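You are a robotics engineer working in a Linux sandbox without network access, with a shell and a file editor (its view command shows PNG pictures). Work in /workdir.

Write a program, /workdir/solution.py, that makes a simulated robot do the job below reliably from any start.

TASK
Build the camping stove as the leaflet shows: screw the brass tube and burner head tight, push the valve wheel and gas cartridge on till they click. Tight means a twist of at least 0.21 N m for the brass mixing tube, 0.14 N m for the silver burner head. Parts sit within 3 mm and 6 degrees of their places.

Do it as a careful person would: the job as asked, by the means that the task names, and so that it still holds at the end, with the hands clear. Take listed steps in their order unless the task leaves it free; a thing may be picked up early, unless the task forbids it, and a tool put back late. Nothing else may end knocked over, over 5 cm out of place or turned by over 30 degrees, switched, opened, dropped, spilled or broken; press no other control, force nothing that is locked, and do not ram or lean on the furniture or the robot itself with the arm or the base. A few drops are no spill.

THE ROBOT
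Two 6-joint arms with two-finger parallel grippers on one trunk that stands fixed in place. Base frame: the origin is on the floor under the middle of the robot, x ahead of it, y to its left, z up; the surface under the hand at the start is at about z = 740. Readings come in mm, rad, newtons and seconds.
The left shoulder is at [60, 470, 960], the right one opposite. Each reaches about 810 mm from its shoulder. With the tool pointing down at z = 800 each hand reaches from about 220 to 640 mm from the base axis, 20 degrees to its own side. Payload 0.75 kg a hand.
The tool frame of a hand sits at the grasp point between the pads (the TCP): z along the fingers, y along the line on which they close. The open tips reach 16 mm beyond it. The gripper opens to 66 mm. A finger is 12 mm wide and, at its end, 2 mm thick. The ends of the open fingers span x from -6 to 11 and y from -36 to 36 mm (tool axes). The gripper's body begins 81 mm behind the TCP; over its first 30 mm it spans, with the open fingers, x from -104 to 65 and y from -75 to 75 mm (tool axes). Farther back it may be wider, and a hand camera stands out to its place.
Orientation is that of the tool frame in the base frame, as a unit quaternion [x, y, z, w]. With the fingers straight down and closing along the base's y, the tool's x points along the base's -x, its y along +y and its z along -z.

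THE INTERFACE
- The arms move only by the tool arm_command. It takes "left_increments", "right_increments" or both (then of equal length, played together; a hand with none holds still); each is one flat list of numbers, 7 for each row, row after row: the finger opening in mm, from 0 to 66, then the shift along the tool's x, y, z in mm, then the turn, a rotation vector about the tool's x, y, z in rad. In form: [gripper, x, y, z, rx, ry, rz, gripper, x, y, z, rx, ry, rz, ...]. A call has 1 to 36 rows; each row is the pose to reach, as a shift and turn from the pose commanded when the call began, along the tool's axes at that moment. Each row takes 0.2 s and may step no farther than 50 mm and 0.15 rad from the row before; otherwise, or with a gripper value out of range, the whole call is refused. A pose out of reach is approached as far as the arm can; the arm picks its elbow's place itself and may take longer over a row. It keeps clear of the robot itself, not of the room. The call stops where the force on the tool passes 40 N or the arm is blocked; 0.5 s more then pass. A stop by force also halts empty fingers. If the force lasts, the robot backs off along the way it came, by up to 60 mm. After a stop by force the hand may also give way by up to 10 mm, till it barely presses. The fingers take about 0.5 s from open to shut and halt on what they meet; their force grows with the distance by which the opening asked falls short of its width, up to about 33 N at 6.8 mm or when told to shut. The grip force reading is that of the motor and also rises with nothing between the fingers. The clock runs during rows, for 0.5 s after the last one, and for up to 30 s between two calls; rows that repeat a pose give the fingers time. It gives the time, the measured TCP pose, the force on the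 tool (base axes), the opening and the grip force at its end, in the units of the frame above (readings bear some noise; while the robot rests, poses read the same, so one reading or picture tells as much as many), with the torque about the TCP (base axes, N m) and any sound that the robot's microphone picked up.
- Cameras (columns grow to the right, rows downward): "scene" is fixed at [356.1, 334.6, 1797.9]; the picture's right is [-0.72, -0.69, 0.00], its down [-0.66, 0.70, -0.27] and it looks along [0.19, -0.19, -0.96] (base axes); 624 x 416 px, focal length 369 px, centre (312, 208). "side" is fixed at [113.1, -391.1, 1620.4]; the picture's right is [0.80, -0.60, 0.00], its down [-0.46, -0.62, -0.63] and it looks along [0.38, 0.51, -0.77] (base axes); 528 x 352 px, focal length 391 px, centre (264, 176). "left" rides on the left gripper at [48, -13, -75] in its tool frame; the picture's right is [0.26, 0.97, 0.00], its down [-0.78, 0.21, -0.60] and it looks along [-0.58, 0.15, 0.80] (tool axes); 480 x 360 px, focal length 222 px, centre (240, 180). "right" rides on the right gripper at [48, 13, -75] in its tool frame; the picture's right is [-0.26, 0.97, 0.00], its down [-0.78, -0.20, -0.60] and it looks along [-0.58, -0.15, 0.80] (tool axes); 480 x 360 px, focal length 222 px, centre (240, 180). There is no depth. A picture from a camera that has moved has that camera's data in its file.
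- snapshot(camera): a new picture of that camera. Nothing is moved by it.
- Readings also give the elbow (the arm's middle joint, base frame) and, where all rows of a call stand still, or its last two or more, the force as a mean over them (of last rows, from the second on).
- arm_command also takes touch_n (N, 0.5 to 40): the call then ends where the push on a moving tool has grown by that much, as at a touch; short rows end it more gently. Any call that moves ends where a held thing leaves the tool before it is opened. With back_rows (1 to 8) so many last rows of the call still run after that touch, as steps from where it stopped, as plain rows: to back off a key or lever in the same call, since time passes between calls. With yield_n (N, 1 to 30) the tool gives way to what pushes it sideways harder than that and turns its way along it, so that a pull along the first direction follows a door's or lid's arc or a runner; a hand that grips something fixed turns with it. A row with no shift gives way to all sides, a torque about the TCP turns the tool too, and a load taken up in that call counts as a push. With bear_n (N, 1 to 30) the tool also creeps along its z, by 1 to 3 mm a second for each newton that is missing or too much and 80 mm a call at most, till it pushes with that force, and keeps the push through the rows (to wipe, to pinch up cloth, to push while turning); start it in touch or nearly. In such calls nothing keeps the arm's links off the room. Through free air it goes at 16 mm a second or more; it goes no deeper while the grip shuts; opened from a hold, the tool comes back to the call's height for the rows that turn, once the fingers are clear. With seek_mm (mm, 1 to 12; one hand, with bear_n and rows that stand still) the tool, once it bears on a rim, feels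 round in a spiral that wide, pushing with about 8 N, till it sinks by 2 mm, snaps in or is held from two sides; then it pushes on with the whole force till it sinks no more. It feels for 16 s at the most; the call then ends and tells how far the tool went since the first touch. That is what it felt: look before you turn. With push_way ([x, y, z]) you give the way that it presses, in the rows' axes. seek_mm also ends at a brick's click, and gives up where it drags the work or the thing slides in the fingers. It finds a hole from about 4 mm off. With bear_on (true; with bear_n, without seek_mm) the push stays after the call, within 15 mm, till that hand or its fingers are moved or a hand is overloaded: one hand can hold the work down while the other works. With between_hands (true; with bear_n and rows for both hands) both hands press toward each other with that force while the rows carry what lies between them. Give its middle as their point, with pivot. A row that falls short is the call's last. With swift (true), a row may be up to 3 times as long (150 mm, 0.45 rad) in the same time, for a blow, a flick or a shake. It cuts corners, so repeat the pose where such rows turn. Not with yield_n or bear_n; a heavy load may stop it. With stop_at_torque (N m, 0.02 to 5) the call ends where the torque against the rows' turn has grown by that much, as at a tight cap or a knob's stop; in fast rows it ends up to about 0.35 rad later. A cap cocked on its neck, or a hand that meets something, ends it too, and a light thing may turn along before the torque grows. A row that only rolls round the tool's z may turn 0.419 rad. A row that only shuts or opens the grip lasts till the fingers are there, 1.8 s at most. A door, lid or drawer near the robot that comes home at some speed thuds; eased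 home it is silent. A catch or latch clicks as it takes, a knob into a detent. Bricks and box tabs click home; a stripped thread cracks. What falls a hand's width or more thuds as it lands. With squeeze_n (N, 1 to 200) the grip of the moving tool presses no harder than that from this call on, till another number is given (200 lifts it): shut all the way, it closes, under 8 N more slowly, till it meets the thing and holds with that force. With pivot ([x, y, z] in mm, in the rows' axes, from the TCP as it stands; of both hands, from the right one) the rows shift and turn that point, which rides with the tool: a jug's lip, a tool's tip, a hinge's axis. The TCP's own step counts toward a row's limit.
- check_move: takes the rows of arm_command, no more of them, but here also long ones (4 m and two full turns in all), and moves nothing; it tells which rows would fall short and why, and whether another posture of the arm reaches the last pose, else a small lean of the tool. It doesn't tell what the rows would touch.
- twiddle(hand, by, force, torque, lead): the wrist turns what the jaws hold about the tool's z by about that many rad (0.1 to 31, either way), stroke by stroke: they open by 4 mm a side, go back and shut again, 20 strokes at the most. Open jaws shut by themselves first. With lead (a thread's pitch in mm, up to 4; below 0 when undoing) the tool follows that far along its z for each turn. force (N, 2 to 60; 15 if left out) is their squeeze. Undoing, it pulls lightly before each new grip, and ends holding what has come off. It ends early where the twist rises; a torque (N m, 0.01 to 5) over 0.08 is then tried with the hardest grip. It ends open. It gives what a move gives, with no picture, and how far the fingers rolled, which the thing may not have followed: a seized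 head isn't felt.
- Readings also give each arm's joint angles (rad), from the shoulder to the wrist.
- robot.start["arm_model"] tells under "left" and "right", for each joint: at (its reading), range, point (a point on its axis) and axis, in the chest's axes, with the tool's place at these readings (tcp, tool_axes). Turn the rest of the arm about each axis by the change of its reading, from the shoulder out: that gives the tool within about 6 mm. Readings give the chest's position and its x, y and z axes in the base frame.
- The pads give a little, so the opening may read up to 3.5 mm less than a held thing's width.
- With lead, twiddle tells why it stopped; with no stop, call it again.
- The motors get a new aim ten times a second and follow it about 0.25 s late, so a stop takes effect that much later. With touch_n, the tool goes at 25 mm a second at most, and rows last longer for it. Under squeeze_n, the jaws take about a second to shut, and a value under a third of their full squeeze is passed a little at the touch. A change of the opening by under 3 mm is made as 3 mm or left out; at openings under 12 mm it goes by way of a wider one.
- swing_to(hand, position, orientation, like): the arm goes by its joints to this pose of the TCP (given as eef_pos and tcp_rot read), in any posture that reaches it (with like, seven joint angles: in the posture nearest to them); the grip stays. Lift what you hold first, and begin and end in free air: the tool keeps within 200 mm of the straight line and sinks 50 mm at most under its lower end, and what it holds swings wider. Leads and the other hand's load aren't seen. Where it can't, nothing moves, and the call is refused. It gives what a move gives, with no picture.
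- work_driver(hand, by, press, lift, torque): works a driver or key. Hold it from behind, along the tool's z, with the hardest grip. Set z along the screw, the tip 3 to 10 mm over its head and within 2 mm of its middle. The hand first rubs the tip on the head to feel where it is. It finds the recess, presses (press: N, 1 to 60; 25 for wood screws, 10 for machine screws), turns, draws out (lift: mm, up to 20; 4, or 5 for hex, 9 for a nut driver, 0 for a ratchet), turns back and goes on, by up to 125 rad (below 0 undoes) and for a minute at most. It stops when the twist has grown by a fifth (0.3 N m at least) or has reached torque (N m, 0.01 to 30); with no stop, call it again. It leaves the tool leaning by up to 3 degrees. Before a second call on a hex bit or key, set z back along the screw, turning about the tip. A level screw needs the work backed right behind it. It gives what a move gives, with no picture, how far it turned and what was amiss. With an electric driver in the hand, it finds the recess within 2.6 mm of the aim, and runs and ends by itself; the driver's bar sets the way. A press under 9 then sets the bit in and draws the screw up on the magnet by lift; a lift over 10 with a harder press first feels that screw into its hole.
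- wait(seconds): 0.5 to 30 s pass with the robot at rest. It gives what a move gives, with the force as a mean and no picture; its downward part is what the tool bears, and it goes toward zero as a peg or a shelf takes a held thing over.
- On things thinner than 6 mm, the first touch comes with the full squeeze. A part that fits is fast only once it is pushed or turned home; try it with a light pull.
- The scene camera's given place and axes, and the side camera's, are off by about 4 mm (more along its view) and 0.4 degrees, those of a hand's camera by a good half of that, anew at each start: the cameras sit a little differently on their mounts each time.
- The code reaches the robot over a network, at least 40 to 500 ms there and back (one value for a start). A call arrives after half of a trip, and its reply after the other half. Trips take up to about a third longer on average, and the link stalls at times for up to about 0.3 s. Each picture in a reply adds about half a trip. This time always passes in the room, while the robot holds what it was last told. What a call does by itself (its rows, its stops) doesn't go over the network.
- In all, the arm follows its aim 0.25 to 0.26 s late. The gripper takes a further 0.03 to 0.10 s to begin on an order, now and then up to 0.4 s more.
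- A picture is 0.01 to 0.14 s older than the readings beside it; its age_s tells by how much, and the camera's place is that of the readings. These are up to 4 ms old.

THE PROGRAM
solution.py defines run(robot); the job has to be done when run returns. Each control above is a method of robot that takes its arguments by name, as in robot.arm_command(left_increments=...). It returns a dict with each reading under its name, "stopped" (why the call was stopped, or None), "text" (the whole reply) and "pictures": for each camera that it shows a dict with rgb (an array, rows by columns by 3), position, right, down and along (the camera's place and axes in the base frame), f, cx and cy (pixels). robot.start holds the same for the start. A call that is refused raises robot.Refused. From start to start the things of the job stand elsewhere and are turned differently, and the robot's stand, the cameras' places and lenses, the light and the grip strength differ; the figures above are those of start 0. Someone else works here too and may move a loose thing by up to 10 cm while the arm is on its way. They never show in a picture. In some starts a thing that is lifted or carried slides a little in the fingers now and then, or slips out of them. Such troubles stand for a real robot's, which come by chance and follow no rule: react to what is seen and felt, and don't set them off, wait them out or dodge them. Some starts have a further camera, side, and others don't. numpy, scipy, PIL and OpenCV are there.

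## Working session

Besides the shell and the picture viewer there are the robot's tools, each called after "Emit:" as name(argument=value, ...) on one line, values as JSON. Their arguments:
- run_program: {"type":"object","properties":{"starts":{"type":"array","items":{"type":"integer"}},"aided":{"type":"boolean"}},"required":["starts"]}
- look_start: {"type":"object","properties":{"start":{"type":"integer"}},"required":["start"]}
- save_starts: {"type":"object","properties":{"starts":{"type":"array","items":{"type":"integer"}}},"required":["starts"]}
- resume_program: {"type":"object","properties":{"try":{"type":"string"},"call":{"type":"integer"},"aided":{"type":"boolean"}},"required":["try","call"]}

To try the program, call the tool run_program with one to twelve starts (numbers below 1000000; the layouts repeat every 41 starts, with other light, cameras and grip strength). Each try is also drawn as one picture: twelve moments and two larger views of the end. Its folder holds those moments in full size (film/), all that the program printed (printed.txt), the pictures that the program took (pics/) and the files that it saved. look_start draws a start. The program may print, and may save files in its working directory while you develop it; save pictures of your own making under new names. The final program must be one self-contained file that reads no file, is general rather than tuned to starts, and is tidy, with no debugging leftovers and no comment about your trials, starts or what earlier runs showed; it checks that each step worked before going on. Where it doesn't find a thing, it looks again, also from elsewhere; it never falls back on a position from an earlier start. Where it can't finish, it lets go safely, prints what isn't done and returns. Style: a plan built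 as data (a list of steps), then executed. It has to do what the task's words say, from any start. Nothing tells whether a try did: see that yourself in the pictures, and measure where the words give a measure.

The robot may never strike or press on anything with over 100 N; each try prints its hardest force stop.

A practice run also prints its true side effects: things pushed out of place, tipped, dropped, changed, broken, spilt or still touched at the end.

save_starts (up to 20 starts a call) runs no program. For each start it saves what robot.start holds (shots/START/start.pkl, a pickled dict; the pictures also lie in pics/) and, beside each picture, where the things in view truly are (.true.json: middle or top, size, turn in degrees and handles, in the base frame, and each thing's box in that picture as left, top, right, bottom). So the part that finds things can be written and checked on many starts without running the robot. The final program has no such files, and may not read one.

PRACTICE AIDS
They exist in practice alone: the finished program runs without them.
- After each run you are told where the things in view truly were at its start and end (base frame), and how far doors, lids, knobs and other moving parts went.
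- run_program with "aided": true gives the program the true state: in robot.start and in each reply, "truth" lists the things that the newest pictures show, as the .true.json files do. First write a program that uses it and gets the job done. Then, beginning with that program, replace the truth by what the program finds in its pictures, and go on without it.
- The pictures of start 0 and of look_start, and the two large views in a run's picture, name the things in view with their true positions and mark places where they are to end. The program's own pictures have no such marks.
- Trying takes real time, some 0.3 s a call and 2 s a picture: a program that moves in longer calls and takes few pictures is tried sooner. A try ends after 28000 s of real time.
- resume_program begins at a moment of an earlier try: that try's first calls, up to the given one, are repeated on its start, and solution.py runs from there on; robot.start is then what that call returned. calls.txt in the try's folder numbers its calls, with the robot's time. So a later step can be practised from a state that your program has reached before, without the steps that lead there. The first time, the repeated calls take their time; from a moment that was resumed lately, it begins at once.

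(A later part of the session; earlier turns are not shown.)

Emit:
run_program(starts=[910,951,992,943,945,946,949,953,957,960,963,968])

```text
start 910: the program ran to its end; ended at 2868 s after 1111 calls; force stops 0; side effects: none; picture: runs/061_start910/film.png
truly, at the start (base frame, mm): black slotted dish middle [476.0, -485.0, 763.0], turned 84.0 degrees; steel pot arm middle [424.0, 289.0, 789.0], turned 0.0 degrees; steel pot arm middle [424.0, 239.0, 789.0], turned 0.0 degrees; steel pot arm middle [424.0, 189.0, 789.0], turned 0.0 degrees; gold wind petal middle [558.0, 324.0, 784.0], turned 0.0 degrees; gold wind petal middle [558.0, 284.0, 784.0], turned 0.0 degrees; gold wind petal middle [558.0, 244.0, 784.0], turned 0.0 degrees; gold wind petal middle [558.0, 204.0, 784.0], turned 0.0 degrees; gold wind petal middle [558.0, 164.0, 784.0], turned 0.0 degrees; gold wind petal middle [558.0, 124.0, 784.0], turned 0.0 degrees; brass mixing tube middle [377.0, -6.0, 772.0], turned 68.0 degrees; silver burner head middle [408.0, -83.0, 762.0], turned -163.0 degrees; black valve wheel middle [520.0, -167.0, 763.0], turned -139.0 degrees; blue gas cartridge middle [623.0, -233.0, 787.0], turned -180.0 degrees; orange stove body middle [508.0, -34.0, 786.0], turned -90.0 degrees; stove board middle [508.0, -60.0, 753.0], turned -90.0 degrees
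truly, at the end (base frame, mm): black slotted dish middle [464.0, -12.0, 801.0], turned 35.0 degrees; steel pot arm middle [425.0, -41.0, 831.0], turned -145.0 degrees; steel pot arm middle [460.0, 38.0, 831.0], turned 95.0 degrees; steel pot arm middle [509.0, -32.0, 831.0], turned -25.0 degrees; gold wind petal middle [490.0, 44.0, 825.0], turned -25.0 degrees; gold wind petal middle [525.0, -5.0, 825.0], turned -84.0 degrees; gold wind petal middle [429.0, 38.0, 825.0], turned -145.0 degrees; gold wind petal middle [403.0, -18.0, 825.0], turned -84.0 degrees; gold wind petal middle [438.0, -67.0, 825.0], turned -25.0 degrees; gold wind petal middle [500.0, -61.0, 825.0], turned -144.0 degrees; brass mixing tube middle [464.0, -12.0, 823.0], turned 40.0 degrees; silver burner head middle [464.0, -12.0, 838.0], turned 153.0 degrees; black valve wheel middle [472.0, -105.0, 816.0], turned -105.0 degrees; blue gas cartridge middle [481.0, -216.0, 788.0], turned 14.0 degrees
Trying again: the pot arm 3 doesn't go into its seat.
The stove is built.

start 951: the program ran to its end; ended at 3042 s after 1155 calls; force stops 0; side effects: none; picture: runs/061_start951/film.png
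truly, at the start (base frame, mm): black slotted dish middle [476.0, -485.0, 763.0], turned 84.0 degrees; steel pot arm middle [424.0, 289.0, 789.0], turned 0.0 degrees; steel pot arm middle [424.0, 239.0, 789.0], turned 0.0 degrees; steel pot arm middle [424.0, 189.0, 789.0], turned 0.0 degrees; gold wind petal middle [558.0, 324.0, 784.0], turned 0.0 degrees; gold wind petal middle [558.0, 284.0, 784.0], turned 0.0 degrees; gold wind petal middle [558.0, 244.0, 784.0], turned 0.0 degrees; gold wind petal middle [558.0, 204.0, 784.0], turned 0.0 degrees; gold wind petal middle [558.0, 164.0, 784.0], turned 0.0 degrees; gold wind petal middle [558.0, 124.0, 784.0], turned 0.0 degrees; brass mixing tube middle [377.0, -6.0, 772.0], turned 68.0 degrees; silver burner head middle [408.0, -83.0, 762.0], turned -163.0 degrees; black valve wheel middle [520.0, -167.0, 763.0], turned -139.0 degrees; blue gas cartridge middle [623.0, -233.0, 787.0], turned -180.0 degrees; orange stove body middle [508.0, -34.0, 786.0], turned -90.0 degrees; stove board middle [508.0, -60.0, 753.0], turned -90.0 degrees
truly, at the end (base frame, mm): black slotted dish middle [462.0, -13.0, 801.0], turned 155.0 degrees; steel pot arm middle [422.0, -41.0, 831.0], turned -145.0 degrees; steel pot arm middle [457.0, 36.0, 831.0], turned 96.0 degrees; steel pot arm middle [507.0, -34.0, 831.0], turned -25.0 degrees; gold wind petal middle [487.0, 43.0, 825.0], turned -25.0 degrees; gold wind petal middle [523.0, -7.0, 825.0], turned -85.0 degrees; gold wind petal middle [427.0, 37.0, 825.0], turned -145.0 degrees; gold wind petal middle [401.0, -18.0, 825.0], turned -85.0 degrees; gold wind petal middle [437.0, -68.0, 825.0], turned -25.0 degrees; gold wind petal middle [497.0, -63.0, 825.0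], turned -145.0 degrees; brass mixing tube middle [462.0, -13.0, 823.0], turned 28.0 degrees; silver burner head middle [462.0, -13.0, 838.0], turned 163.0 degrees; black valve wheel middle [470.0, -106.0, 816.0], turned -136.0 degrees; blue gas cartridge middle [481.0, -217.0, 788.0], turned 26.0 degrees
Trying again: the petal 1 doesn't go into its seat.
The stove is built.

start 992: the program ran to its end; ended at 2779 s after 1094 calls; force stops 0; side effects: none; picture: runs/061_start992/film.png
truly, at the start (base frame, mm): black slotted dish middle [476.0, -485.0, 763.0], turned 84.0 degrees; steel pot arm middle [424.0, 289.0, 789.0], turned 0.0 degrees; steel pot arm middle [424.0, 239.0, 789.0], turned 0.0 degrees; steel pot arm middle [424.0, 189.0, 789.0], turned 0.0 degrees; gold wind petal middle [558.0, 324.0, 784.0], turned 0.0 degrees; gold wind petal middle [558.0, 284.0, 784.0], turned 0.0 degrees; gold wind petal middle [558.0, 244.0, 784.0], turned 0.0 degrees; gold wind petal middle [558.0, 204.0, 784.0], turned 0.0 degrees; gold wind petal middle [558.0, 164.0, 784.0], turned 0.0 degrees; gold wind petal middle [558.0, 124.0, 784.0], turned 0.0 degrees; brass mixing tube middle [377.0, -6.0, 772.0], turned 68.0 degrees; silver burner head middle [408.0, -83.0, 762.0], turned -163.0 degrees; black valve wheel middle [520.0, -167.0, 763.0], turned -139.0 degrees; blue gas cartridge middle [623.0, -233.0, 787.0], turned -180.0 degrees; orange stove body middle [508.0, -34.0, 786.0], turned -90.0 degrees; stove board middle [508.0, -60.0, 753.0], turned -90.0 degrees
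truly, at the end (base frame, mm): black slotted dish middle [464.0, -11.0, 801.0], turned 35.0 degrees; steel pot arm middle [425.0, -41.0, 831.0], turned -145.0 degrees; steel pot arm middle [461.0, 38.0, 831.0], turned 95.0 degrees; steel pot arm middle [509.0, -32.0, 831.0], turned -25.0 degrees; gold wind petal middle [491.0, 44.0, 825.0], turned -25.0 degrees; gold wind petal middle [525.0, -6.0, 825.0], turned -85.0 degrees; gold wind petal middle [430.0, 39.0, 825.0], turned -145.0 degrees; gold wind petal middle [404.0, -17.0, 825.0], turned -85.0 degrees; gold wind petal middle [439.0, -66.0, 825.0], turned -25.0 degrees; gold wind petal middle [499.0, -61.0, 825.0], turned -145.0 degrees; brass mixing tube middle [464.0, -11.0, 823.0], turned 31.0 degrees; silver burner head middle [464.0, -11.0, 838.0], turned 161.0 degrees; black valve wheel middle [472.0, -105.0, 816.0], turned -121.0 degrees; blue gas cartridge middle [482.0, -216.0, 788.0], turned -174.0 degrees
Trying again: the petal 3 has slid in the fingers.
The stove is built.

start 943: the program ran to its end; ended at 2678 s after 1163 calls; force stops 1, the hardest at 40 N; side effects: none; picture: runs/061_start943/film.png
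truly, at the start (base frame, mm): black slotted dish middle [527.0, -259.0, 763.0], turned 161.0 degrees; steel pot arm middle [473.0, 439.0, 789.0], turned 0.0 degrees; steel pot arm middle [473.0, 389.0, 789.0], turned 0.0 degrees; steel pot arm middle [473.0, 339.0, 789.0], turned 0.0 degrees; gold wind petal middle [608.0, 474.0, 784.0], turned 0.0 degrees; gold wind petal middle [608.0, 434.0, 784.0], turned 0.0 degrees; gold wind petal middle [608.0, 394.0, 784.0], turned 0.0 degrees; gold wind petal middle [608.0, 354.0, 784.0], turned 0.0 degrees; gold wind petal middle [608.0, 314.0, 784.0], turned 0.0 degrees; gold wind petal middle [608.0, 274.0, 784.0], turned 0.0 degrees; brass mixing tube middle [519.0, -102.0, 772.0], turned -129.0 degrees; silver burner head middle [538.0, -22.0, 762.0], turned -137.0 degrees; black valve wheel middle [410.0, -138.0, 763.0], turned 140.0 degrees; blue gas cartridge middle [673.0, -83.0, 787.0], turned -180.0 degrees; stove board middle [558.0, 90.0, 753.0], turned -90.0 degrees; orange stove body middle [558.0, 117.0, 786.0], turned -90.0 degrees
truly, at the end (base frame, mm): black slotted dish middle [512.0, 136.0, 801.0], turned -85.0 degrees; steel pot arm middle [471.0, 108.0, 831.0], turned -146.0 degrees; steel pot arm middle [508.0, 185.0, 831.0], turned 95.0 degrees; steel pot arm middle [557.0, 115.0, 831.0], turned -25.0 degrees; gold wind petal middle [538.0, 191.0, 825.0], turned -25.0 degrees; gold wind petal middle [573.0, 141.0, 825.0], turned -85.0 degrees; gold wind petal middle [477.0, 186.0, 825.0], turned 35.0 degrees; gold wind petal middle [452.0, 131.0, 825.0], turned -85.0 degrees; gold wind petal middle [486.0, 81.0, 825.0], turned -25.0 degrees; gold wind petal middle [547.0, 86.0, 825.0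], turned -145.0 degrees; brass mixing tube middle [512.0, 136.0, 823.0], turned -118.0 degrees; silver burner head middle [512.0, 136.0, 838.0], turned -127.0 degrees; black valve wheel middle [520.0, 42.0, 816.0], turned 54.0 degrees; blue gas cartridge middle [532.0, -69.0, 788.0], turned -174.0 degrees; green hiking shorts middle [629.0, -592.0, 773.0], its own corners (two of the hem, then the upper outer ends) [[582.0, -582.0, 741.0], [587.0, -699.0, 741.0], [696.0, -714.0, 745.0], [722.0, -565.0, 743.0]], the middle of its top edge [651.0, -669.0, 741.0], 19% lying open
Trying again: the petal 4 has slid in the fingers.
The stove is built.

start 945: the program ran to its end; ended at 2423 s after 1022 calls; force stops 0; side effects: none; picture: runs/061_start945/film.png
truly, at the start (base frame, mm): black slotted dish middle [387.0, -260.0, 763.0], turned 160.0 degrees; steel pot arm middle [424.0, 439.0, 789.0], turned 0.0 degrees; steel pot arm middle [424.0, 389.0, 789.0], turned 0.0 degrees; steel pot arm middle [424.0, 339.0, 789.0], turned 0.0 degrees; gold wind petal middle [558.0, 474.0, 784.0], turned 0.0 degrees; gold wind petal middle [558.0, 434.0, 784.0], turned 0.0 degrees; gold wind petal middle [558.0, 394.0, 784.0], turned 0.0 degrees; gold wind petal middle [558.0, 354.0, 784.0], turned 0.0 degrees; gold wind petal middle [558.0, 314.0, 784.0], turned 0.0 degrees; gold wind petal middle [558.0, 274.0, 784.0], turned 0.0 degrees; brass mixing tube middle [361.0, 25.0, 772.0], turned -103.0 degrees; silver burner head middle [471.0, -80.0, 762.0], turned -102.0 degrees; black valve wheel middle [557.0, -133.0, 763.0], turned 66.0 degrees; blue gas cartridge middle [623.0, -83.0, 787.0], turned -180.0 degrees; orange stove body middle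 [508.0, 116.0, 786.0], turned -90.0 degrees; stove board middle [508.0, 90.0, 753.0], turned -90.0 degrees
truly, at the end (base frame, mm): black slotted dish middle [463.0, 137.0, 801.0], turned -85.0 degrees; steel pot arm middle [421.0, 110.0, 831.0], turned -145.0 degrees; steel pot arm middle [459.0, 186.0, 831.0], turned 95.0 degrees; steel pot arm middle [508.0, 116.0, 831.0], turned -25.0 degrees; gold wind petal middle [488.0, 192.0, 825.0], turned -25.0 degrees; gold wind petal middle [524.0, 142.0, 825.0], turned -85.0 degrees; gold wind petal middle [428.0, 186.0, 825.0], turned 35.0 degrees; gold wind petal middle [403.0, 132.0, 825.0], turned -85.0 degrees; gold wind petal middle [438.0, 82.0, 825.0], turned -25.0 degrees; gold wind petal middle [498.0, 87.0, 825.0], turned -145.0 degrees; brass mixing tube middle [463.0, 137.0, 823.0], turned -100.0 degrees; silver burner head middle [463.0, 137.0, 838.0], turned -92.0 degrees; black valve wheel middle [472.0, 43.0, 816.0], turned 85.0 degrees; blue gas cartridge middle [484.0, -68.0, 788.0], turned 61.0 degrees; green hiking shorts middle [579.0, -593.0, 773.0], its own corners (two of the hem, then the upper outer ends) [[531.0, -583.0, 741.0], [537.0, -700.0, 741.0], [646.0, -714.0, 745.0], [672.0, -565.0, 743.0]], the middle of its top edge [600.0, -669.0, 741.0], 19% lying open
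The stove is built.

start 946: the program ran to its end; ended at 2511 s after 1022 calls; force stops 0; side effects: none; picture: runs/061_start946/film.png
truly, at the start (base frame, mm): black slotted dish middle [515.0, -339.0, 763.0], turned -46.0 degrees; steel pot arm middle [424.0, 389.0, 789.0], turned 0.0 degrees; steel pot arm middle [424.0, 339.0, 789.0], turned 0.0 degrees; steel pot arm middle [424.0, 289.0, 789.0], turned 0.0 degrees; gold wind petal middle [558.0, 424.0, 784.0], turned 0.0 degrees; gold wind petal middle [558.0, 384.0, 784.0], turned 0.0 degrees; gold wind petal middle [558.0, 344.0, 784.0], turned 0.0 degrees; gold wind petal middle [558.0, 304.0, 784.0], turned 0.0 degrees; gold wind petal middle [558.0, 264.0, 784.0], turned 0.0 degrees; gold wind petal middle [558.0, 224.0, 784.0], turned 0.0 degrees; brass mixing tube middle [606.0, 70.0, 772.0], turned 18.0 degrees; silver burner head middle [519.0, -145.0, 762.0], turned -55.0 degrees; black valve wheel middle [392.0, 3.0, 763.0], turned 154.0 degrees; blue gas cartridge middle [623.0, -133.0, 787.0], turned -180.0 degrees; orange stove body middle [508.0, 66.0, 786.0], turned -90.0 degrees; stove board middle [508.0, 40.0, 753.0], turned -90.0 degrees
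truly, at the end (base frame, mm): black slotted dish middle [464.0, 86.0, 801.0], turned 35.0 degrees; steel pot arm middle [424.0, 56.0, 831.0], turned -145.0 degrees; steel pot arm middle [459.0, 135.0, 831.0], turned 95.0 degrees; steel pot arm middle [508.0, 65.0, 831.0], turned -26.0 degrees; gold wind petal middle [489.0, 141.0, 825.0], turned -25.0 degrees; gold wind petal middle [524.0, 91.0, 825.0], turned -85.0 degrees; gold wind petal middle [429.0, 136.0, 825.0], turned -145.0 degrees; gold wind petal middle [403.0, 81.0, 825.0], turned -85.0 degrees; gold wind petal middle [438.0, 31.0, 825.0], turned -25.0 degrees; gold wind petal middle [499.0, 36.0, 825.0], turned -145.0 degrees; brass mixing tube middle [464.0, 86.0, 823.0], turned -1.0 degrees; silver burner head middle [464.0, 86.0, 838.0], turned 21.0 degrees; black valve wheel middle [472.0, -7.0, 816.0], turned 158.0 degrees; blue gas cartridge middle [482.0, -118.0, 788.0], turned 6.0 degrees; green hiking shorts middle [579.0, -643.0, 773.0], its own corners (two of the hem, then the upper outer ends) [[531.0, -633.0, 741.0], [537.0, -750.0, 741.0], [646.0, -764.0, 745.0], [672.0, -615.0, 743.0]], the middle of its top edge [600.0, -719.0, 741.0], 19% lying open
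The stove is built.

start 949: the program ran to its end; ended at 2330 s after 902 calls; force stops 0; side effects: none; picture: runs/061_start949/film.png
truly, at the start (base frame, mm): black slotted dish middle [521.0, -229.0, 763.0], turned -61.0 degrees; steel pot arm middle [474.0, 489.0, 789.0], turned 0.0 degrees; steel pot arm middle [474.0, 439.0, 789.0], turned 0.0 degrees; steel pot arm middle [474.0, 389.0, 789.0], turned 0.0 degrees; gold wind petal middle [608.0, 524.0, 784.0], turned 0.0 degrees; gold wind petal middle [608.0, 484.0, 784.0], turned 0.0 degrees; gold wind petal middle [608.0, 444.0, 784.0], turned 0.0 degrees; gold wind petal middle [608.0, 404.0, 784.0], turned 0.0 degrees; gold wind petal middle [608.0, 364.0, 784.0], turned 0.0 degrees; gold wind petal middle [608.0, 324.0, 784.0], turned 0.0 degrees; brass mixing tube middle [552.0, -88.0, 772.0], turned -60.0 degrees; silver burner head middle [659.0, 168.0, 762.0], turned -32.0 degrees; black valve wheel middle [442.0, 184.0, 763.0], turned 179.0 degrees; blue gas cartridge middle [673.0, -33.0, 787.0], turned -180.0 degrees; orange stove body middle [558.0, 166.0, 786.0], turned -90.0 degrees; stove board middle [558.0, 140.0, 753.0], turned -90.0 degrees
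truly, at the end (base frame, mm): black slotted dish middle [515.0, 186.0, 801.0], turned -85.0 degrees; steel pot arm middle [475.0, 157.0, 831.0], turned -144.0 degrees; steel pot arm middle [510.0, 236.0, 831.0], turned 96.0 degrees; steel pot arm middle [560.0, 166.0, 831.0], turned -24.0 degrees; gold wind petal middle [540.0, 241.0, 825.0], turned -25.0 degrees; gold wind petal middle [576.0, 192.0, 825.0], turned -84.0 degrees; gold wind petal middle [480.0, 235.0, 825.0], turned 35.0 degrees; gold wind petal middle [455.0, 180.0, 825.0], turned -85.0 degrees; gold wind petal middle [490.0, 131.0, 825.0], turned -25.0 degrees; gold wind petal middle [550.0, 137.0, 825.0], turned 36.0 degrees; brass mixing tube middle [515.0, 186.0, 823.0], turned -4.0 degrees; silver burner head middle [515.0, 186.0, 838.0], turned -21.0 degrees; black valve wheel middle [523.0, 93.0, 816.0], turned -179.0 degrees; blue gas cartridge middle [533.0, -19.0, 788.0], turned -175.0 degrees; green hiking shorts middle [629.0, -543.0, 773.0], its own corners (two of the hem, then the upper outer ends) [[581.0, -533.0, 741.0], [587.0, -650.0, 741.0], [696.0, -664.0, 745.0], [722.0, -515.0, 743.0]], the middle of its top edge [650.0, -619.0, 741.0], 19% lying open
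Trying again: the stove had stuck aslant in its nest.
The stove is built.

start 953: the program ran to its end; ended at 2891 s after 1007 calls; force stops 0; side effects: none; picture: runs/061_start953/film.png
truly, at the start (base frame, mm): black slotted dish middle [508.0, -430.0, 763.0], turned -19.0 degrees; steel pot arm middle [374.0, 289.0, 789.0], turned 0.0 degrees; steel pot arm middle [374.0, 239.0, 789.0], turned 0.0 degrees; steel pot arm middle [374.0, 189.0, 789.0], turned 0.0 degrees; gold wind petal middle [508.0, 324.0, 784.0], turned 0.0 degrees; gold wind petal middle [508.0, 284.0, 784.0], turned 0.0 degrees; gold wind petal middle [508.0, 244.0, 784.0], turned 0.0 degrees; gold wind petal middle [508.0, 204.0, 784.0], turned 0.0 degrees; gold wind petal middle [508.0, 164.0, 784.0], turned 0.0 degrees; gold wind petal middle [508.0, 124.0, 784.0], turned 0.0 degrees; brass mixing tube middle [317.0, -346.0, 772.0], turned 5.0 degrees; silver burner head middle [448.0, -222.0, 762.0], turned 2.0 degrees; black valve wheel middle [396.0, -317.0, 763.0], turned 99.0 degrees; blue gas cartridge middle [573.0, -233.0, 787.0], turned -180.0 degrees; orange stove body middle [458.0, -34.0, 786.0], turned -90.0 degrees; stove board middle [458.0, -60.0, 753.0], turned -90.0 degrees
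truly, at the end (base frame, mm): black slotted dish middle [459.0, 0.0, 801.0], turned -90.0 degrees; steel pot arm middle [416.0, -25.0, 831.0], turned -150.0 degrees; steel pot arm middle [459.0, 49.0, 831.0], turned 90.0 degrees; steel pot arm middle [502.0, -25.0, 831.0], turned -29.0 degrees; gold wind petal middle [490.0, 52.0, 825.0], turned -30.0 degrees; gold wind petal middle [520.0, -1.0, 825.0], turned -90.0 degrees; gold wind petal middle [429.0, 53.0, 825.0], turned -150.0 degrees; gold wind petal middle [398.0, 0.0, 825.0], turned -90.0 degrees; gold wind petal middle [428.0, -53.0, 825.0], turned -30.0 degrees; gold wind petal middle [489.0, -53.0, 825.0], turned -150.0 degrees; brass mixing tube middle [459.0, 0.0, 823.0], turned -99.0 degrees; silver burner head middle [459.0, 0.0, 838.0], turned -38.0 degrees; black valve wheel middle [459.0, -94.0, 816.0], turned 139.0 degrees; blue gas cartridge middle [460.0, -205.0, 788.0], turned -179.0 degrees; green hiking shorts middle [529.0, -743.0, 773.0], its own corners (two of the hem, then the upper outer ends) [[481.0, -733.0, 741.0], [487.0, -850.0, 741.0], [596.0, -864.0, 745.0], [622.0, -715.0, 743.0]], the middle of its top edge [550.0, -819.0, 741.0], 19% lying open
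Trying again: the stove had stuck aslant in its nest.
Trying again: there is no free way for the right hand.
The stove is built.

start 957: the program ran to its end; ended at 2219 s after 887 calls; force stops 0; side effects: none; picture: runs/061_start957/film.png
truly, at the start (base frame, mm): black slotted dish middle [394.0, -321.0, 763.0], turned -115.0 degrees; steel pot arm middle [423.0, 389.0, 789.0], turned 0.0 degrees; steel pot arm middle [423.0, 339.0, 789.0], turned 0.0 degrees; steel pot arm middle [423.0, 289.0, 789.0], turned 0.0 degrees; gold wind petal middle [558.0, 424.0, 784.0], turned 0.0 degrees; gold wind petal middle [558.0, 384.0, 784.0], turned 0.0 degrees; gold wind petal middle [558.0, 344.0, 784.0], turned 0.0 degrees; gold wind petal middle [558.0, 304.0, 784.0], turned 0.0 degrees; gold wind petal middle [558.0, 264.0, 784.0], turned 0.0 degrees; gold wind petal middle [558.0, 224.0, 784.0], turned 0.0 degrees; brass mixing tube middle [373.0, -32.0, 772.0], turned 50.0 degrees; silver burner head middle [354.0, -189.0, 762.0], turned -11.0 degrees; black valve wheel middle [487.0, -130.0, 763.0], turned 103.0 degrees; blue gas cartridge middle [623.0, -133.0, 787.0], turned -180.0 degrees; orange stove body middle [508.0, 67.0, 786.0], turned -90.0 degrees; stove board middle [508.0, 40.0, 753.0], turned -90.0 degrees
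truly, at the end (base frame, mm): black slotted dish middle [464.0, 89.0, 801.0], turned 35.0 degrees; steel pot arm middle [423.0, 60.0, 831.0], turned -144.0 degrees; steel pot arm middle [460.0, 138.0, 831.0], turned 95.0 degrees; steel pot arm middle [509.0, 68.0, 831.0], turned -25.0 degrees; gold wind petal middle [490.0, 144.0, 825.0], turned -25.0 degrees; gold wind petal middle [524.0, 94.0, 825.0], turned -85.0 degrees; gold wind petal middle [429.0, 139.0, 825.0], turned -145.0 degrees; gold wind petal middle [403.0, 84.0, 825.0], turned -85.0 degrees; gold wind petal middle [439.0, 34.0, 825.0], turned -25.0 degrees; gold wind petal middle [499.0, 40.0, 825.0], turned -145.0 degrees; brass mixing tube middle [464.0, 89.0, 823.0], turned 54.0 degrees; silver burner head middle [464.0, 89.0, 838.0], turned 154.0 degrees; black valve wheel middle [472.0, -4.0, 816.0], turned 140.0 degrees; blue gas cartridge middle [483.0, -116.0, 788.0], turned 122.0 degrees; green hiking shorts middle [579.0, -642.0, 773.0], its own corners (two of the hem, then the upper outer ends) [[532.0, -632.0, 741.0], [537.0, -749.0, 741.0], [646.0, -764.0, 745.0], [672.0, -615.0, 743.0]], the middle of its top edge [601.0, -719.0, 741.0], 19% lying open
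The stove is built.

start 960: the program ran to its end; ended at 2018 s after 774 calls; force stops 0; side effects: none; picture: runs/061_start960/film.png
truly, at the start (base frame, mm): black slotted dish middle [428.0, -326.0, 763.0], turned -40.0 degrees; steel pot arm middle [373.0, 439.0, 789.0], turned 0.0 degrees; steel pot arm middle [373.0, 389.0, 789.0], turned 0.0 degrees; steel pot arm middle [373.0, 339.0, 789.0], turned 0.0 degrees; gold wind petal middle [508.0, 474.0, 784.0], turned 0.0 degrees; gold wind petal middle [508.0, 434.0, 784.0], turned 0.0 degrees; gold wind petal middle [508.0, 394.0, 784.0], turned 0.0 degrees; gold wind petal middle [508.0, 354.0, 784.0], turned 0.0 degrees; gold wind petal middle [508.0, 314.0, 784.0], turned 0.0 degrees; gold wind petal middle [508.0, 274.0, 784.0], turned 0.0 degrees; brass mixing tube middle [475.0, -82.0, 772.0], turned -145.0 degrees; silver burner head middle [323.0, 101.0, 762.0], turned 143.0 degrees; black valve wheel middle [346.0, 15.0, 763.0], turned 180.0 degrees; blue gas cartridge middle [573.0, -83.0, 787.0], turned -180.0 degrees; orange stove body middle [458.0, 117.0, 786.0], turned -90.0 degrees; stove board middle [458.0, 90.0, 753.0], turned -90.0 degrees
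truly, at the end (base frame, mm): black slotted dish middle [458.0, 150.0, 801.0], turned 30.0 degrees; steel pot arm middle [416.0, 123.0, 831.0], turned -150.0 degrees; steel pot arm middle [458.0, 199.0, 831.0], turned 90.0 degrees; steel pot arm middle [502.0, 127.0, 831.0], turned -30.0 degrees; gold wind petal middle [488.0, 203.0, 825.0], turned -30.0 degrees; gold wind petal middle [519.0, 150.0, 825.0], turned -90.0 degrees; gold wind petal middle [428.0, 203.0, 825.0], turned -150.0 degrees; gold wind petal middle [397.0, 150.0, 825.0], turned -90.0 degrees; gold wind petal middle [428.0, 97.0, 825.0], turned -30.0 degrees; gold wind petal middle [488.0, 98.0, 825.0], turned -150.0 degrees; brass mixing tube middle [458.0, 150.0, 823.0], turned -105.0 degrees; silver burner head middle [458.0, 150.0, 838.0], turned 169.0 degrees; black valve wheel middle [458.0, 56.0, 816.0], turned -166.0 degrees; blue gas cartridge middle [458.0, -56.0, 787.0], turned 128.0 degrees; green hiking shorts middle [529.0, -592.0, 773.0], its own corners (two of the hem, then the upper outer ends) [[482.0, -582.0, 741.0], [487.0, -699.0, 741.0], [596.0, -714.0, 745.0], [622.0, -565.0, 743.0]], the middle of its top edge [551.0, -669.0, 741.0], 19% lying open
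The stove is built.

start 963: the program ran to its end; ended at 1999 s after 848 calls; force stops 0; side effects: none; picture: runs/061_start963/film.png
truly, at the start (base frame, mm): black slotted dish middle [315.0, -332.0, 763.0], turned -46.0 degrees; steel pot arm middle [323.0, 339.0, 789.0], turned 0.0 degrees; steel pot arm middle [323.0, 289.0, 789.0], turned 0.0 degrees; steel pot arm middle [323.0, 239.0, 789.0], turned 0.0 degrees; gold wind petal middle [458.0, 374.0, 784.0], turned 0.0 degrees; gold wind petal middle [458.0, 334.0, 784.0], turned 0.0 degrees; gold wind petal middle [458.0, 294.0, 784.0], turned 0.0 degrees; gold wind petal middle [458.0, 254.0, 784.0], turned 0.0 degrees; gold wind petal middle [458.0, 214.0, 784.0], turned 0.0 degrees; gold wind petal middle [458.0, 174.0, 784.0], turned 0.0 degrees; brass mixing tube middle [322.0, -20.0, 772.0], turned 168.0 degrees; silver burner head middle [337.0, -204.0, 762.0], turned -5.0 degrees; black valve wheel middle [282.0, -161.0, 763.0], turned -101.0 degrees; blue gas cartridge middle [523.0, -183.0, 787.0], turned -180.0 degrees; orange stove body middle [408.0, 17.0, 786.0], turned -90.0 degrees; stove board middle [408.0, -10.0, 753.0], turned -90.0 degrees
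truly, at the end (base frame, mm): black slotted dish middle [409.0, 49.0, 801.0], turned 150.0 degrees; steel pot arm middle [366.0, 25.0, 831.0], turned -150.0 degrees; steel pot arm middle [409.0, 99.0, 831.0], turned 90.0 degrees; steel pot arm middle [452.0, 26.0, 831.0], turned -30.0 degrees; gold wind petal middle [440.0, 102.0, 825.0], turned -30.0 degrees; gold wind petal middle [469.0, 49.0, 825.0], turned -90.0 degrees; gold wind petal middle [379.0, 102.0, 825.0], turned -150.0 degrees; gold wind petal middle [348.0, 49.0, 825.0], turned -90.0 degrees; gold wind petal middle [378.0, -3.0, 825.0], turned -30.0 degrees; gold wind petal middle [439.0, -4.0, 825.0], turned -150.0 degrees; brass mixing tube middle [409.0, 50.0, 823.0], turned 115.0 degrees; silver burner head middle [409.0, 50.0, 838.0], turned -47.0 degrees; black valve wheel middle [408.0, -44.0, 816.0], turned -87.0 degrees; blue gas cartridge middle [407.0, -156.0, 788.0], turned 180.0 degrees; green hiking shorts middle [479.0, -692.0, 773.0], its own corners (two of the hem, then the upper outer ends) [[432.0, -682.0, 741.0], [437.0, -799.0, 741.0], [546.0, -814.0, 745.0], [572.0, -665.0, 743.0]], the middle of its top edge [501.0, -769.0, 741.0], 19% lying open
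The stove is built.

start 968: the program ran to its end; ended at 2515 s after 935 calls; force stops 0; side effects: none; picture: runs/061_start968/film.png
truly, at the start (base frame, mm): black slotted dish middle [398.0, -405.0, 763.0], turned -90.0 degrees; steel pot arm middle [324.0, 289.0, 789.0], turned 0.0 degrees; steel pot arm middle [324.0, 239.0, 789.0], turned 0.0 degrees; steel pot arm middle [324.0, 189.0, 789.0], turned 0.0 degrees; gold wind petal middle [458.0, 324.0, 784.0], turned 0.0 degrees; gold wind petal middle [458.0, 284.0, 784.0], turned 0.0 degrees; gold wind petal middle [458.0, 244.0, 784.0], turned 0.0 degrees; gold wind petal middle [458.0, 204.0, 784.0], turned 0.0 degrees; gold wind petal middle [458.0, 164.0, 784.0], turned 0.0 degrees; gold wind petal middle [458.0, 124.0, 784.0], turned 0.0 degrees; brass mixing tube middle [442.0, -258.0, 772.0], turned 86.0 degrees; silver burner head middle [301.0, -18.0, 762.0], turned -3.0 degrees; black valve wheel middle [357.0, -254.0, 763.0], turned -37.0 degrees; blue gas cartridge middle [523.0, -233.0, 787.0], turned -180.0 degrees; orange stove body middle [408.0, -34.0, 786.0], turned -90.0 degrees; stove board middle [408.0, -60.0, 753.0], turned -90.0 degrees
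truly, at the end (base frame, mm): black slotted dish middle [408.0, 0.0, 801.0], turned -90.0 degrees; steel pot arm middle [366.0, -25.0, 831.0], turned -150.0 degrees; steel pot arm middle [408.0, 49.0, 831.0], turned 90.0 degrees; steel pot arm middle [452.0, -25.0, 831.0], turned -30.0 degrees; gold wind petal middle [438.0, 53.0, 825.0], turned -30.0 degrees; gold wind petal middle [469.0, 1.0, 825.0], turned -90.0 degrees; gold wind petal middle [378.0, 52.0, 825.0], turned -150.0 degrees; gold wind petal middle [348.0, 0.0, 825.0], turned -90.0 degrees; gold wind petal middle [378.0, -53.0, 825.0], turned -30.0 degrees; gold wind petal middle [439.0, -52.0, 825.0], turned -150.0 degrees; brass mixing tube middle [408.0, 0.0, 823.0], turned 102.0 degrees; silver burner head middle [408.0, 0.0, 838.0], turned 1.0 degrees; black valve wheel middle [408.0, -94.0, 816.0], turned -9.0 degrees; blue gas cartridge middle [408.0, -206.0, 788.0], turned 14.0 degrees; green hiking shorts middle [479.0, -743.0, 773.0], its own corners (two of the hem, then the upper outer ends) [[431.0, -733.0, 741.0], [437.0, -850.0, 741.0], [546.0, -864.0, 745.0], [572.0, -715.0, 743.0]], the middle of its top edge [500.0, -819.0, 741.0], 19% lying open
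The stove is built.
```

```bash
cd /workdir; grep -h "drift" runs/061_start*/notes.txt | grep -v None | awk '{$1=""; print}' | head -24; echo; for d in runs/061_start*; do echo $d $(grep -c "drift.*\(pot\|petal\)" $d/notes.txt) most: $(grep "most" $d/notes.txt | awk '{print $3}'); done; grep -h "judged" runs/061_start910/notes.txt | tail -9; cat rev.py | head -20
```

```text
 drift left pot arm 1 [-0.03 -1.1 0.63]
 drift left pot arm 2 [-0.83 -0.23 1.4 ]
 drift right pot arm 3 [-0.04 0.49 0.93]
 drift right pot arm 3 [ 0.17 0.06 -1.34]
 drift right pot arm 3 [-0.4 -0.26 -1.42]
 drift right petal 1 [0.21 0.56 0.92]
 drift left petal 2 [ 1.1 -0.55 0.03]
 drift right petal 2 [0.03 0.29 1.68]
 drift right petal 2 [-0.37 -0.22 0.96]
 drift left petal 3 [ 0.1 -1.05 1.29]
 drift left petal 4 [ 0.04 -1.51 1.26]
 drift left petal 5 [ 0.04 -1.17 3.05]
 drift left petal 5 [ 0.41 -0.47 2.03]
 drift left petal 6 [-0.34 -0.04 1.3 ]
 drift left petal 6 [-0.37 0.12 1.2 ]
 drift left pot arm 1 [ 0.31 -1.64 0.75]
 drift left pot arm 2 [ 0.52 -1.15 0.76]
 drift right petal 1 [-0.93 1.06 -0.1 ]
 drift right petal 1 [-0.67 -0.46 -1.27]
 drift right petal 1 [-0.82 0.11 -1.16]
 drift left petal 2 [ 0.53 -1.41 0.76]
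 drift left petal 3 [-0.24 -0.28 -1.12]
 drift left petal 3 [-0.28 0.13 -1.3 ]
 drift left petal 4 [-0.31 0.11 -1.04]

runs/061_start910 15 most: 0.2 0.41
runs/061_start943 13 most: 0.23 0.44
runs/061_start945 10 most: 0.24 0.43
runs/061_start946 8 most: 0.25 0.44
runs/061_start949 11 most: 0.26 0.33
runs/061_start951 10 most: 0.24 0.46
runs/061_start953 13 most: 0.24 0.5
runs/061_start957 10 most: 0.29 0.35
runs/061_start960 16 most: 0.29 0.34
runs/061_start963 13 most: 0.26 0.47
runs/061_start968 17 most: 0.26 0.39
runs/061_start992 14 most: 0.29 0.37
[2849] judged pot arm 1 [-0.03  0.18  0.33  0.35 -0.33 -0.04] 3
[2849] judged pot arm 2 [ 0.06 -0.13  0.05 -0.15 -0.63 -0.38] 3
[2849] judged pot arm 3 [-0.6   0.34 -0.45 -2.69  0.08 -0.24] 3
[2849] judged petal 1 [-0.11  0.48  0.14  5.09  1.13 -0.18] 3
[2849] judged petal 2 [-0.06  0.45 -0.14  5.41 -1.16 -0.07] 3
[2849] judged petal 3 [-0.22  0.44  0.27  5.34  1.72 -0.24] 3
[2849] judged petal 4 [-0.14  0.32  0.19  4.88  1.71 -0.3 ] 3
[2849] judged petal 5 [-0.18  0.34 -0.05  4.55  1.26  0.06] 3
[2849] judged petal 6 [-0.05  0.37 -0.17  4.63 -0.04  0.05] 3
"""python rev.py RUN : per plate lean/in-plane tilt after laying -> in the (last) review"""
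import sys,glob,re,numpy as np
for d in sorted(glob.glob(f'runs/{sys.argv[1]}*')):
    first={}; rev={}; inrev=False
    for l in open(d+'/notes.txt'):
        m=re.match(r'\[\d+\] STEP (.*)',l)
        if m:
            inrev=m[1]=='review'
            if inrev: rev={}
        m=re.match(r'\[\d+\] seated (.*?) \[(.*?)\] .* (\S+)$',l)
        if m:
            v=np.r_[np.array(m[2].split(),float),float(m[3])]
            if inrev: rev.setdefault(m[1],[]).append(v)
            else: first.setdefault(m[1],v)
    out=[]
    for k,v in rev.items():
        v=np.array(v); g=v[v[:,6]>.4]; n=k.replace('pot arm ','a').replace('petal ','p')[:2]
        if not len(g): out.append(n+':??'); continue
        m=np.median(g,0); f=first.get(k,np.zeros(7))
        out.append(f'{n}:{m[3]:.0f},{f[4]:.1f}>{m[4]:.1f}'+(f',z{m[2]:.1f}' if abs(m[2])>.9 else '')+(f',x{m[0]:.1f}' if abs(m[0])>1.5 else ''))
```

View /workdir/runs/061_start910/film.png

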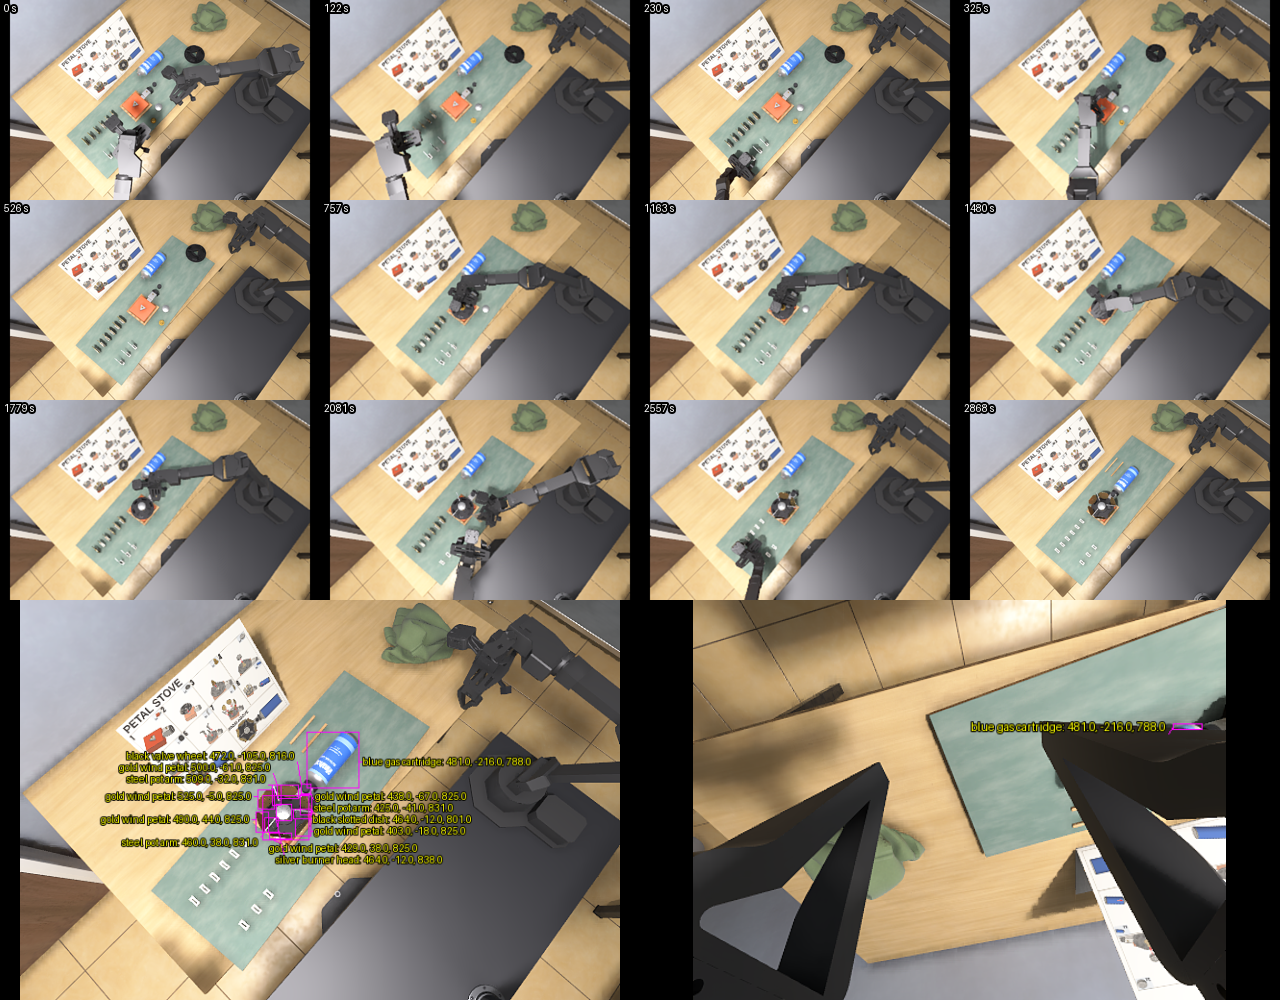

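```bash
cd /workdir; python mkfinal.py; python lint.py solution.py; wc solution.py; grep -n "NOTE\|TRACE\|PEEK\|open(\|pickle\|truth" solution.py; grep -n "#" solution.py | cut -c1-170; cat mkfinal.py; sed -n 1,30p solution.py
```

```text
  2523  15586 124357 solution.py
18:# ---------------------------------------------------------------- poses (4 x 4, mm and rad)
85:# ---------------------------------------------------------------- shapes
127:                    if one[:3] @ two[:3] < -0.5:  # a plane across a sharp edge keeps distances true
234:# ---------------------------------------------------------------- pictures
336:        # Far edges are thinned to about one point in two pixels.
403:# ---------------------------------------------------------------- kinematics
408:    CRANK = 0.196  # the upper arm leans forward by this at a reading of zero
481:# ---------------------------------------------------------------- the things (mm)
482:# The board's frame has its origin on the board under the stove's boss; the racks lie toward +y.
575:CARTRIDGE.circle(32.5, 39.2).circle(32.5, 150.2).circle(32.5, 165.6).circle(32.5, 180.3)  # the label's bands
578:WEIGHTS = {DISH: 1.0, CARTRIDGE: 3.2}  # N; the other parts are light
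605:# ---------------------------------------------------------------- one arm
626:    BANDS = np.array([2.7, 14, 5.5, 2.5, 4.5, 3.5]) * 1e-3  # friction holds a joint within these
627:    SCATTER = np.array([1.1, 1.8, 2.3, 2.2, 3.2, 2.0]) * 1e-3  # and this is how evenly it lands
628:    STIFFNESS = np.array([70, 265, 227, 60, 105, 10.4])  # N m for each rad by which a joint is held back
629:    SAG = 0.0024  # rad for each N m of the arm's own weight
630:    STRENGTH = 12.8  # the most that the shoulder lifts briskly (N m)
660:    # Where the hand truly is, in the board's frame.
715:    # Moving.
782:        # In a stretched arm, friction reads as a great force, and more so at speed.
923:# ---------------------------------------------------------------- the bench
946:        self.misses = []  # spots beside its seat's axis at which it has stood on the rim
947:        self.views = []  # places from which a hand's camera has looked for it; a look in vain counts twice
948:        self.slides = 0  # how often it has been seen to slide in the fingers
1041:    # Looking.
1069:        if fit.count > 100 and fit.support < 0.55:  # the board isn't where it is taken to be
1074:        # A few edges may fit in a wrong place, too.
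1088:        # Print and clutter may lead the coarse search astray.
1119:    # Keeping clear.
1204:# ---------------------------------------------------------------- choosing hands and grasps
1224:        self.least_room = 1 if self.flat else -3  # at a pinch, a finger may brush past something
1323:        self.awkward = []  # (arm, posture) that couldn't be got to
1324:        self.blocked = []  # (spot, radius) of the board on which no part is to be stood
1484:# ---------------------------------------------------------------- finding things
1486:TONES = np.array([[1 / 3, 2, 0], [1 / 3, -2, -2], [1 / 3, 0, 2]], np.float32)  # brightness, redness, blueness
1488:# How a part shows from afar: the radius of its core and of a ring of bare board round it, its height,
1489:# and by how much the core's tones differ from the ring's, on a log scale: when dull, and when it glints.
1670:        # At the board's edge, a part may hang over it, or lie on the table; the dish may lie propped up.
1686:        # What was off the middle of the view is looked at once more.
1711:# ---------------------------------------------------------------- taking and carrying
1712:STAGE = np.array([350.0, 0, 930])  # where one hand shows a part to the other, in the base frame
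1744:        elif SORTS[thing.shape].flat:  # straight out from between its neighbours
1759:            # A plate shows only its edge from here; the fingers will set it straight.
1914:# ---------------------------------------------------------------- fitting parts together
2021:                    # A plate may have gone down beside its socket.
2029:            if flat and abs(stops[-1][2] - seat.rim) > 2.5:  # it has moved in the fingers
2263:# ---------------------------------------------------------------- the job
2264:# Ways to coax a part over its seat's rim: (to a depth in mm, or with a force in N; amount; turn in rad).
2270:# The leaflet's steps: the part, what bears it, its seat (pose, rim, inside, coaxing), and how it is brought home.
2276:    # The head sits on the tube, so its twist goes through the tube's thread, too.
2291:    CORNER = shift(165, -500)  # about which the board swings when it is pulled by its racks
2292:    drawn = False  # whether that has been done
2309:            with suppress(Trouble):  # it may lie under the dish
"""builds the tidy solution.py: no dev hooks"""
import glob,re,sys
head='''"""Builds the camping stove as its leaflet shows.

The parts are found by fitting their edges to the cameras' pictures. The same pictures teach each arm how its
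readings err. PLAN, near the end, lists the leaflet's steps; run carries them out and checks each of them.
"""
'''
s=head+''.join(open(f).read() for f in sorted(glob.glob('/workdir/src/[a-k]_*.py')))
s=''.join(l for l in s.splitlines(True) if not re.match(r'\s*(NOTE|TRACE|PEEK)\(',l))
assert not re.search(r'NOTE|TRACE|PEEK|pickle|open\(',s)
compile(s,'solution.py','exec')
open(sys.argv[1] if len(sys.argv)>1 else '/workdir/solution.py','w').write(s)
"""Builds the camping stove as its leaflet shows.

The parts are found by fitting their edges to the cameras' pictures. The same pictures teach each arm how its
readings err. PLAN, near the end, lists the leaflet's steps; run carries them out and checks each of them.
"""
import itertools
import re
from collections import namedtuple
from contextlib import contextmanager, suppress
from functools import cached_property, lru_cache

import cv2
import numpy as np
from scipy.linalg import block_diag
from scipy.spatial import ConvexHull
from scipy.spatial.transform import Rotation

# ---------------------------------------------------------------- poses (4 x 4, mm and rad)
EX, EY, EZ = np.eye(3)
DEG = np.pi / 180


def unit(v):
    return np.asarray(v, float) / np.linalg.norm(v)


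def rot(v):
    """Rotation matrix of a rotation vector."""
    return cv2.Rodrigues(np.asarray(v, float))[0]
```

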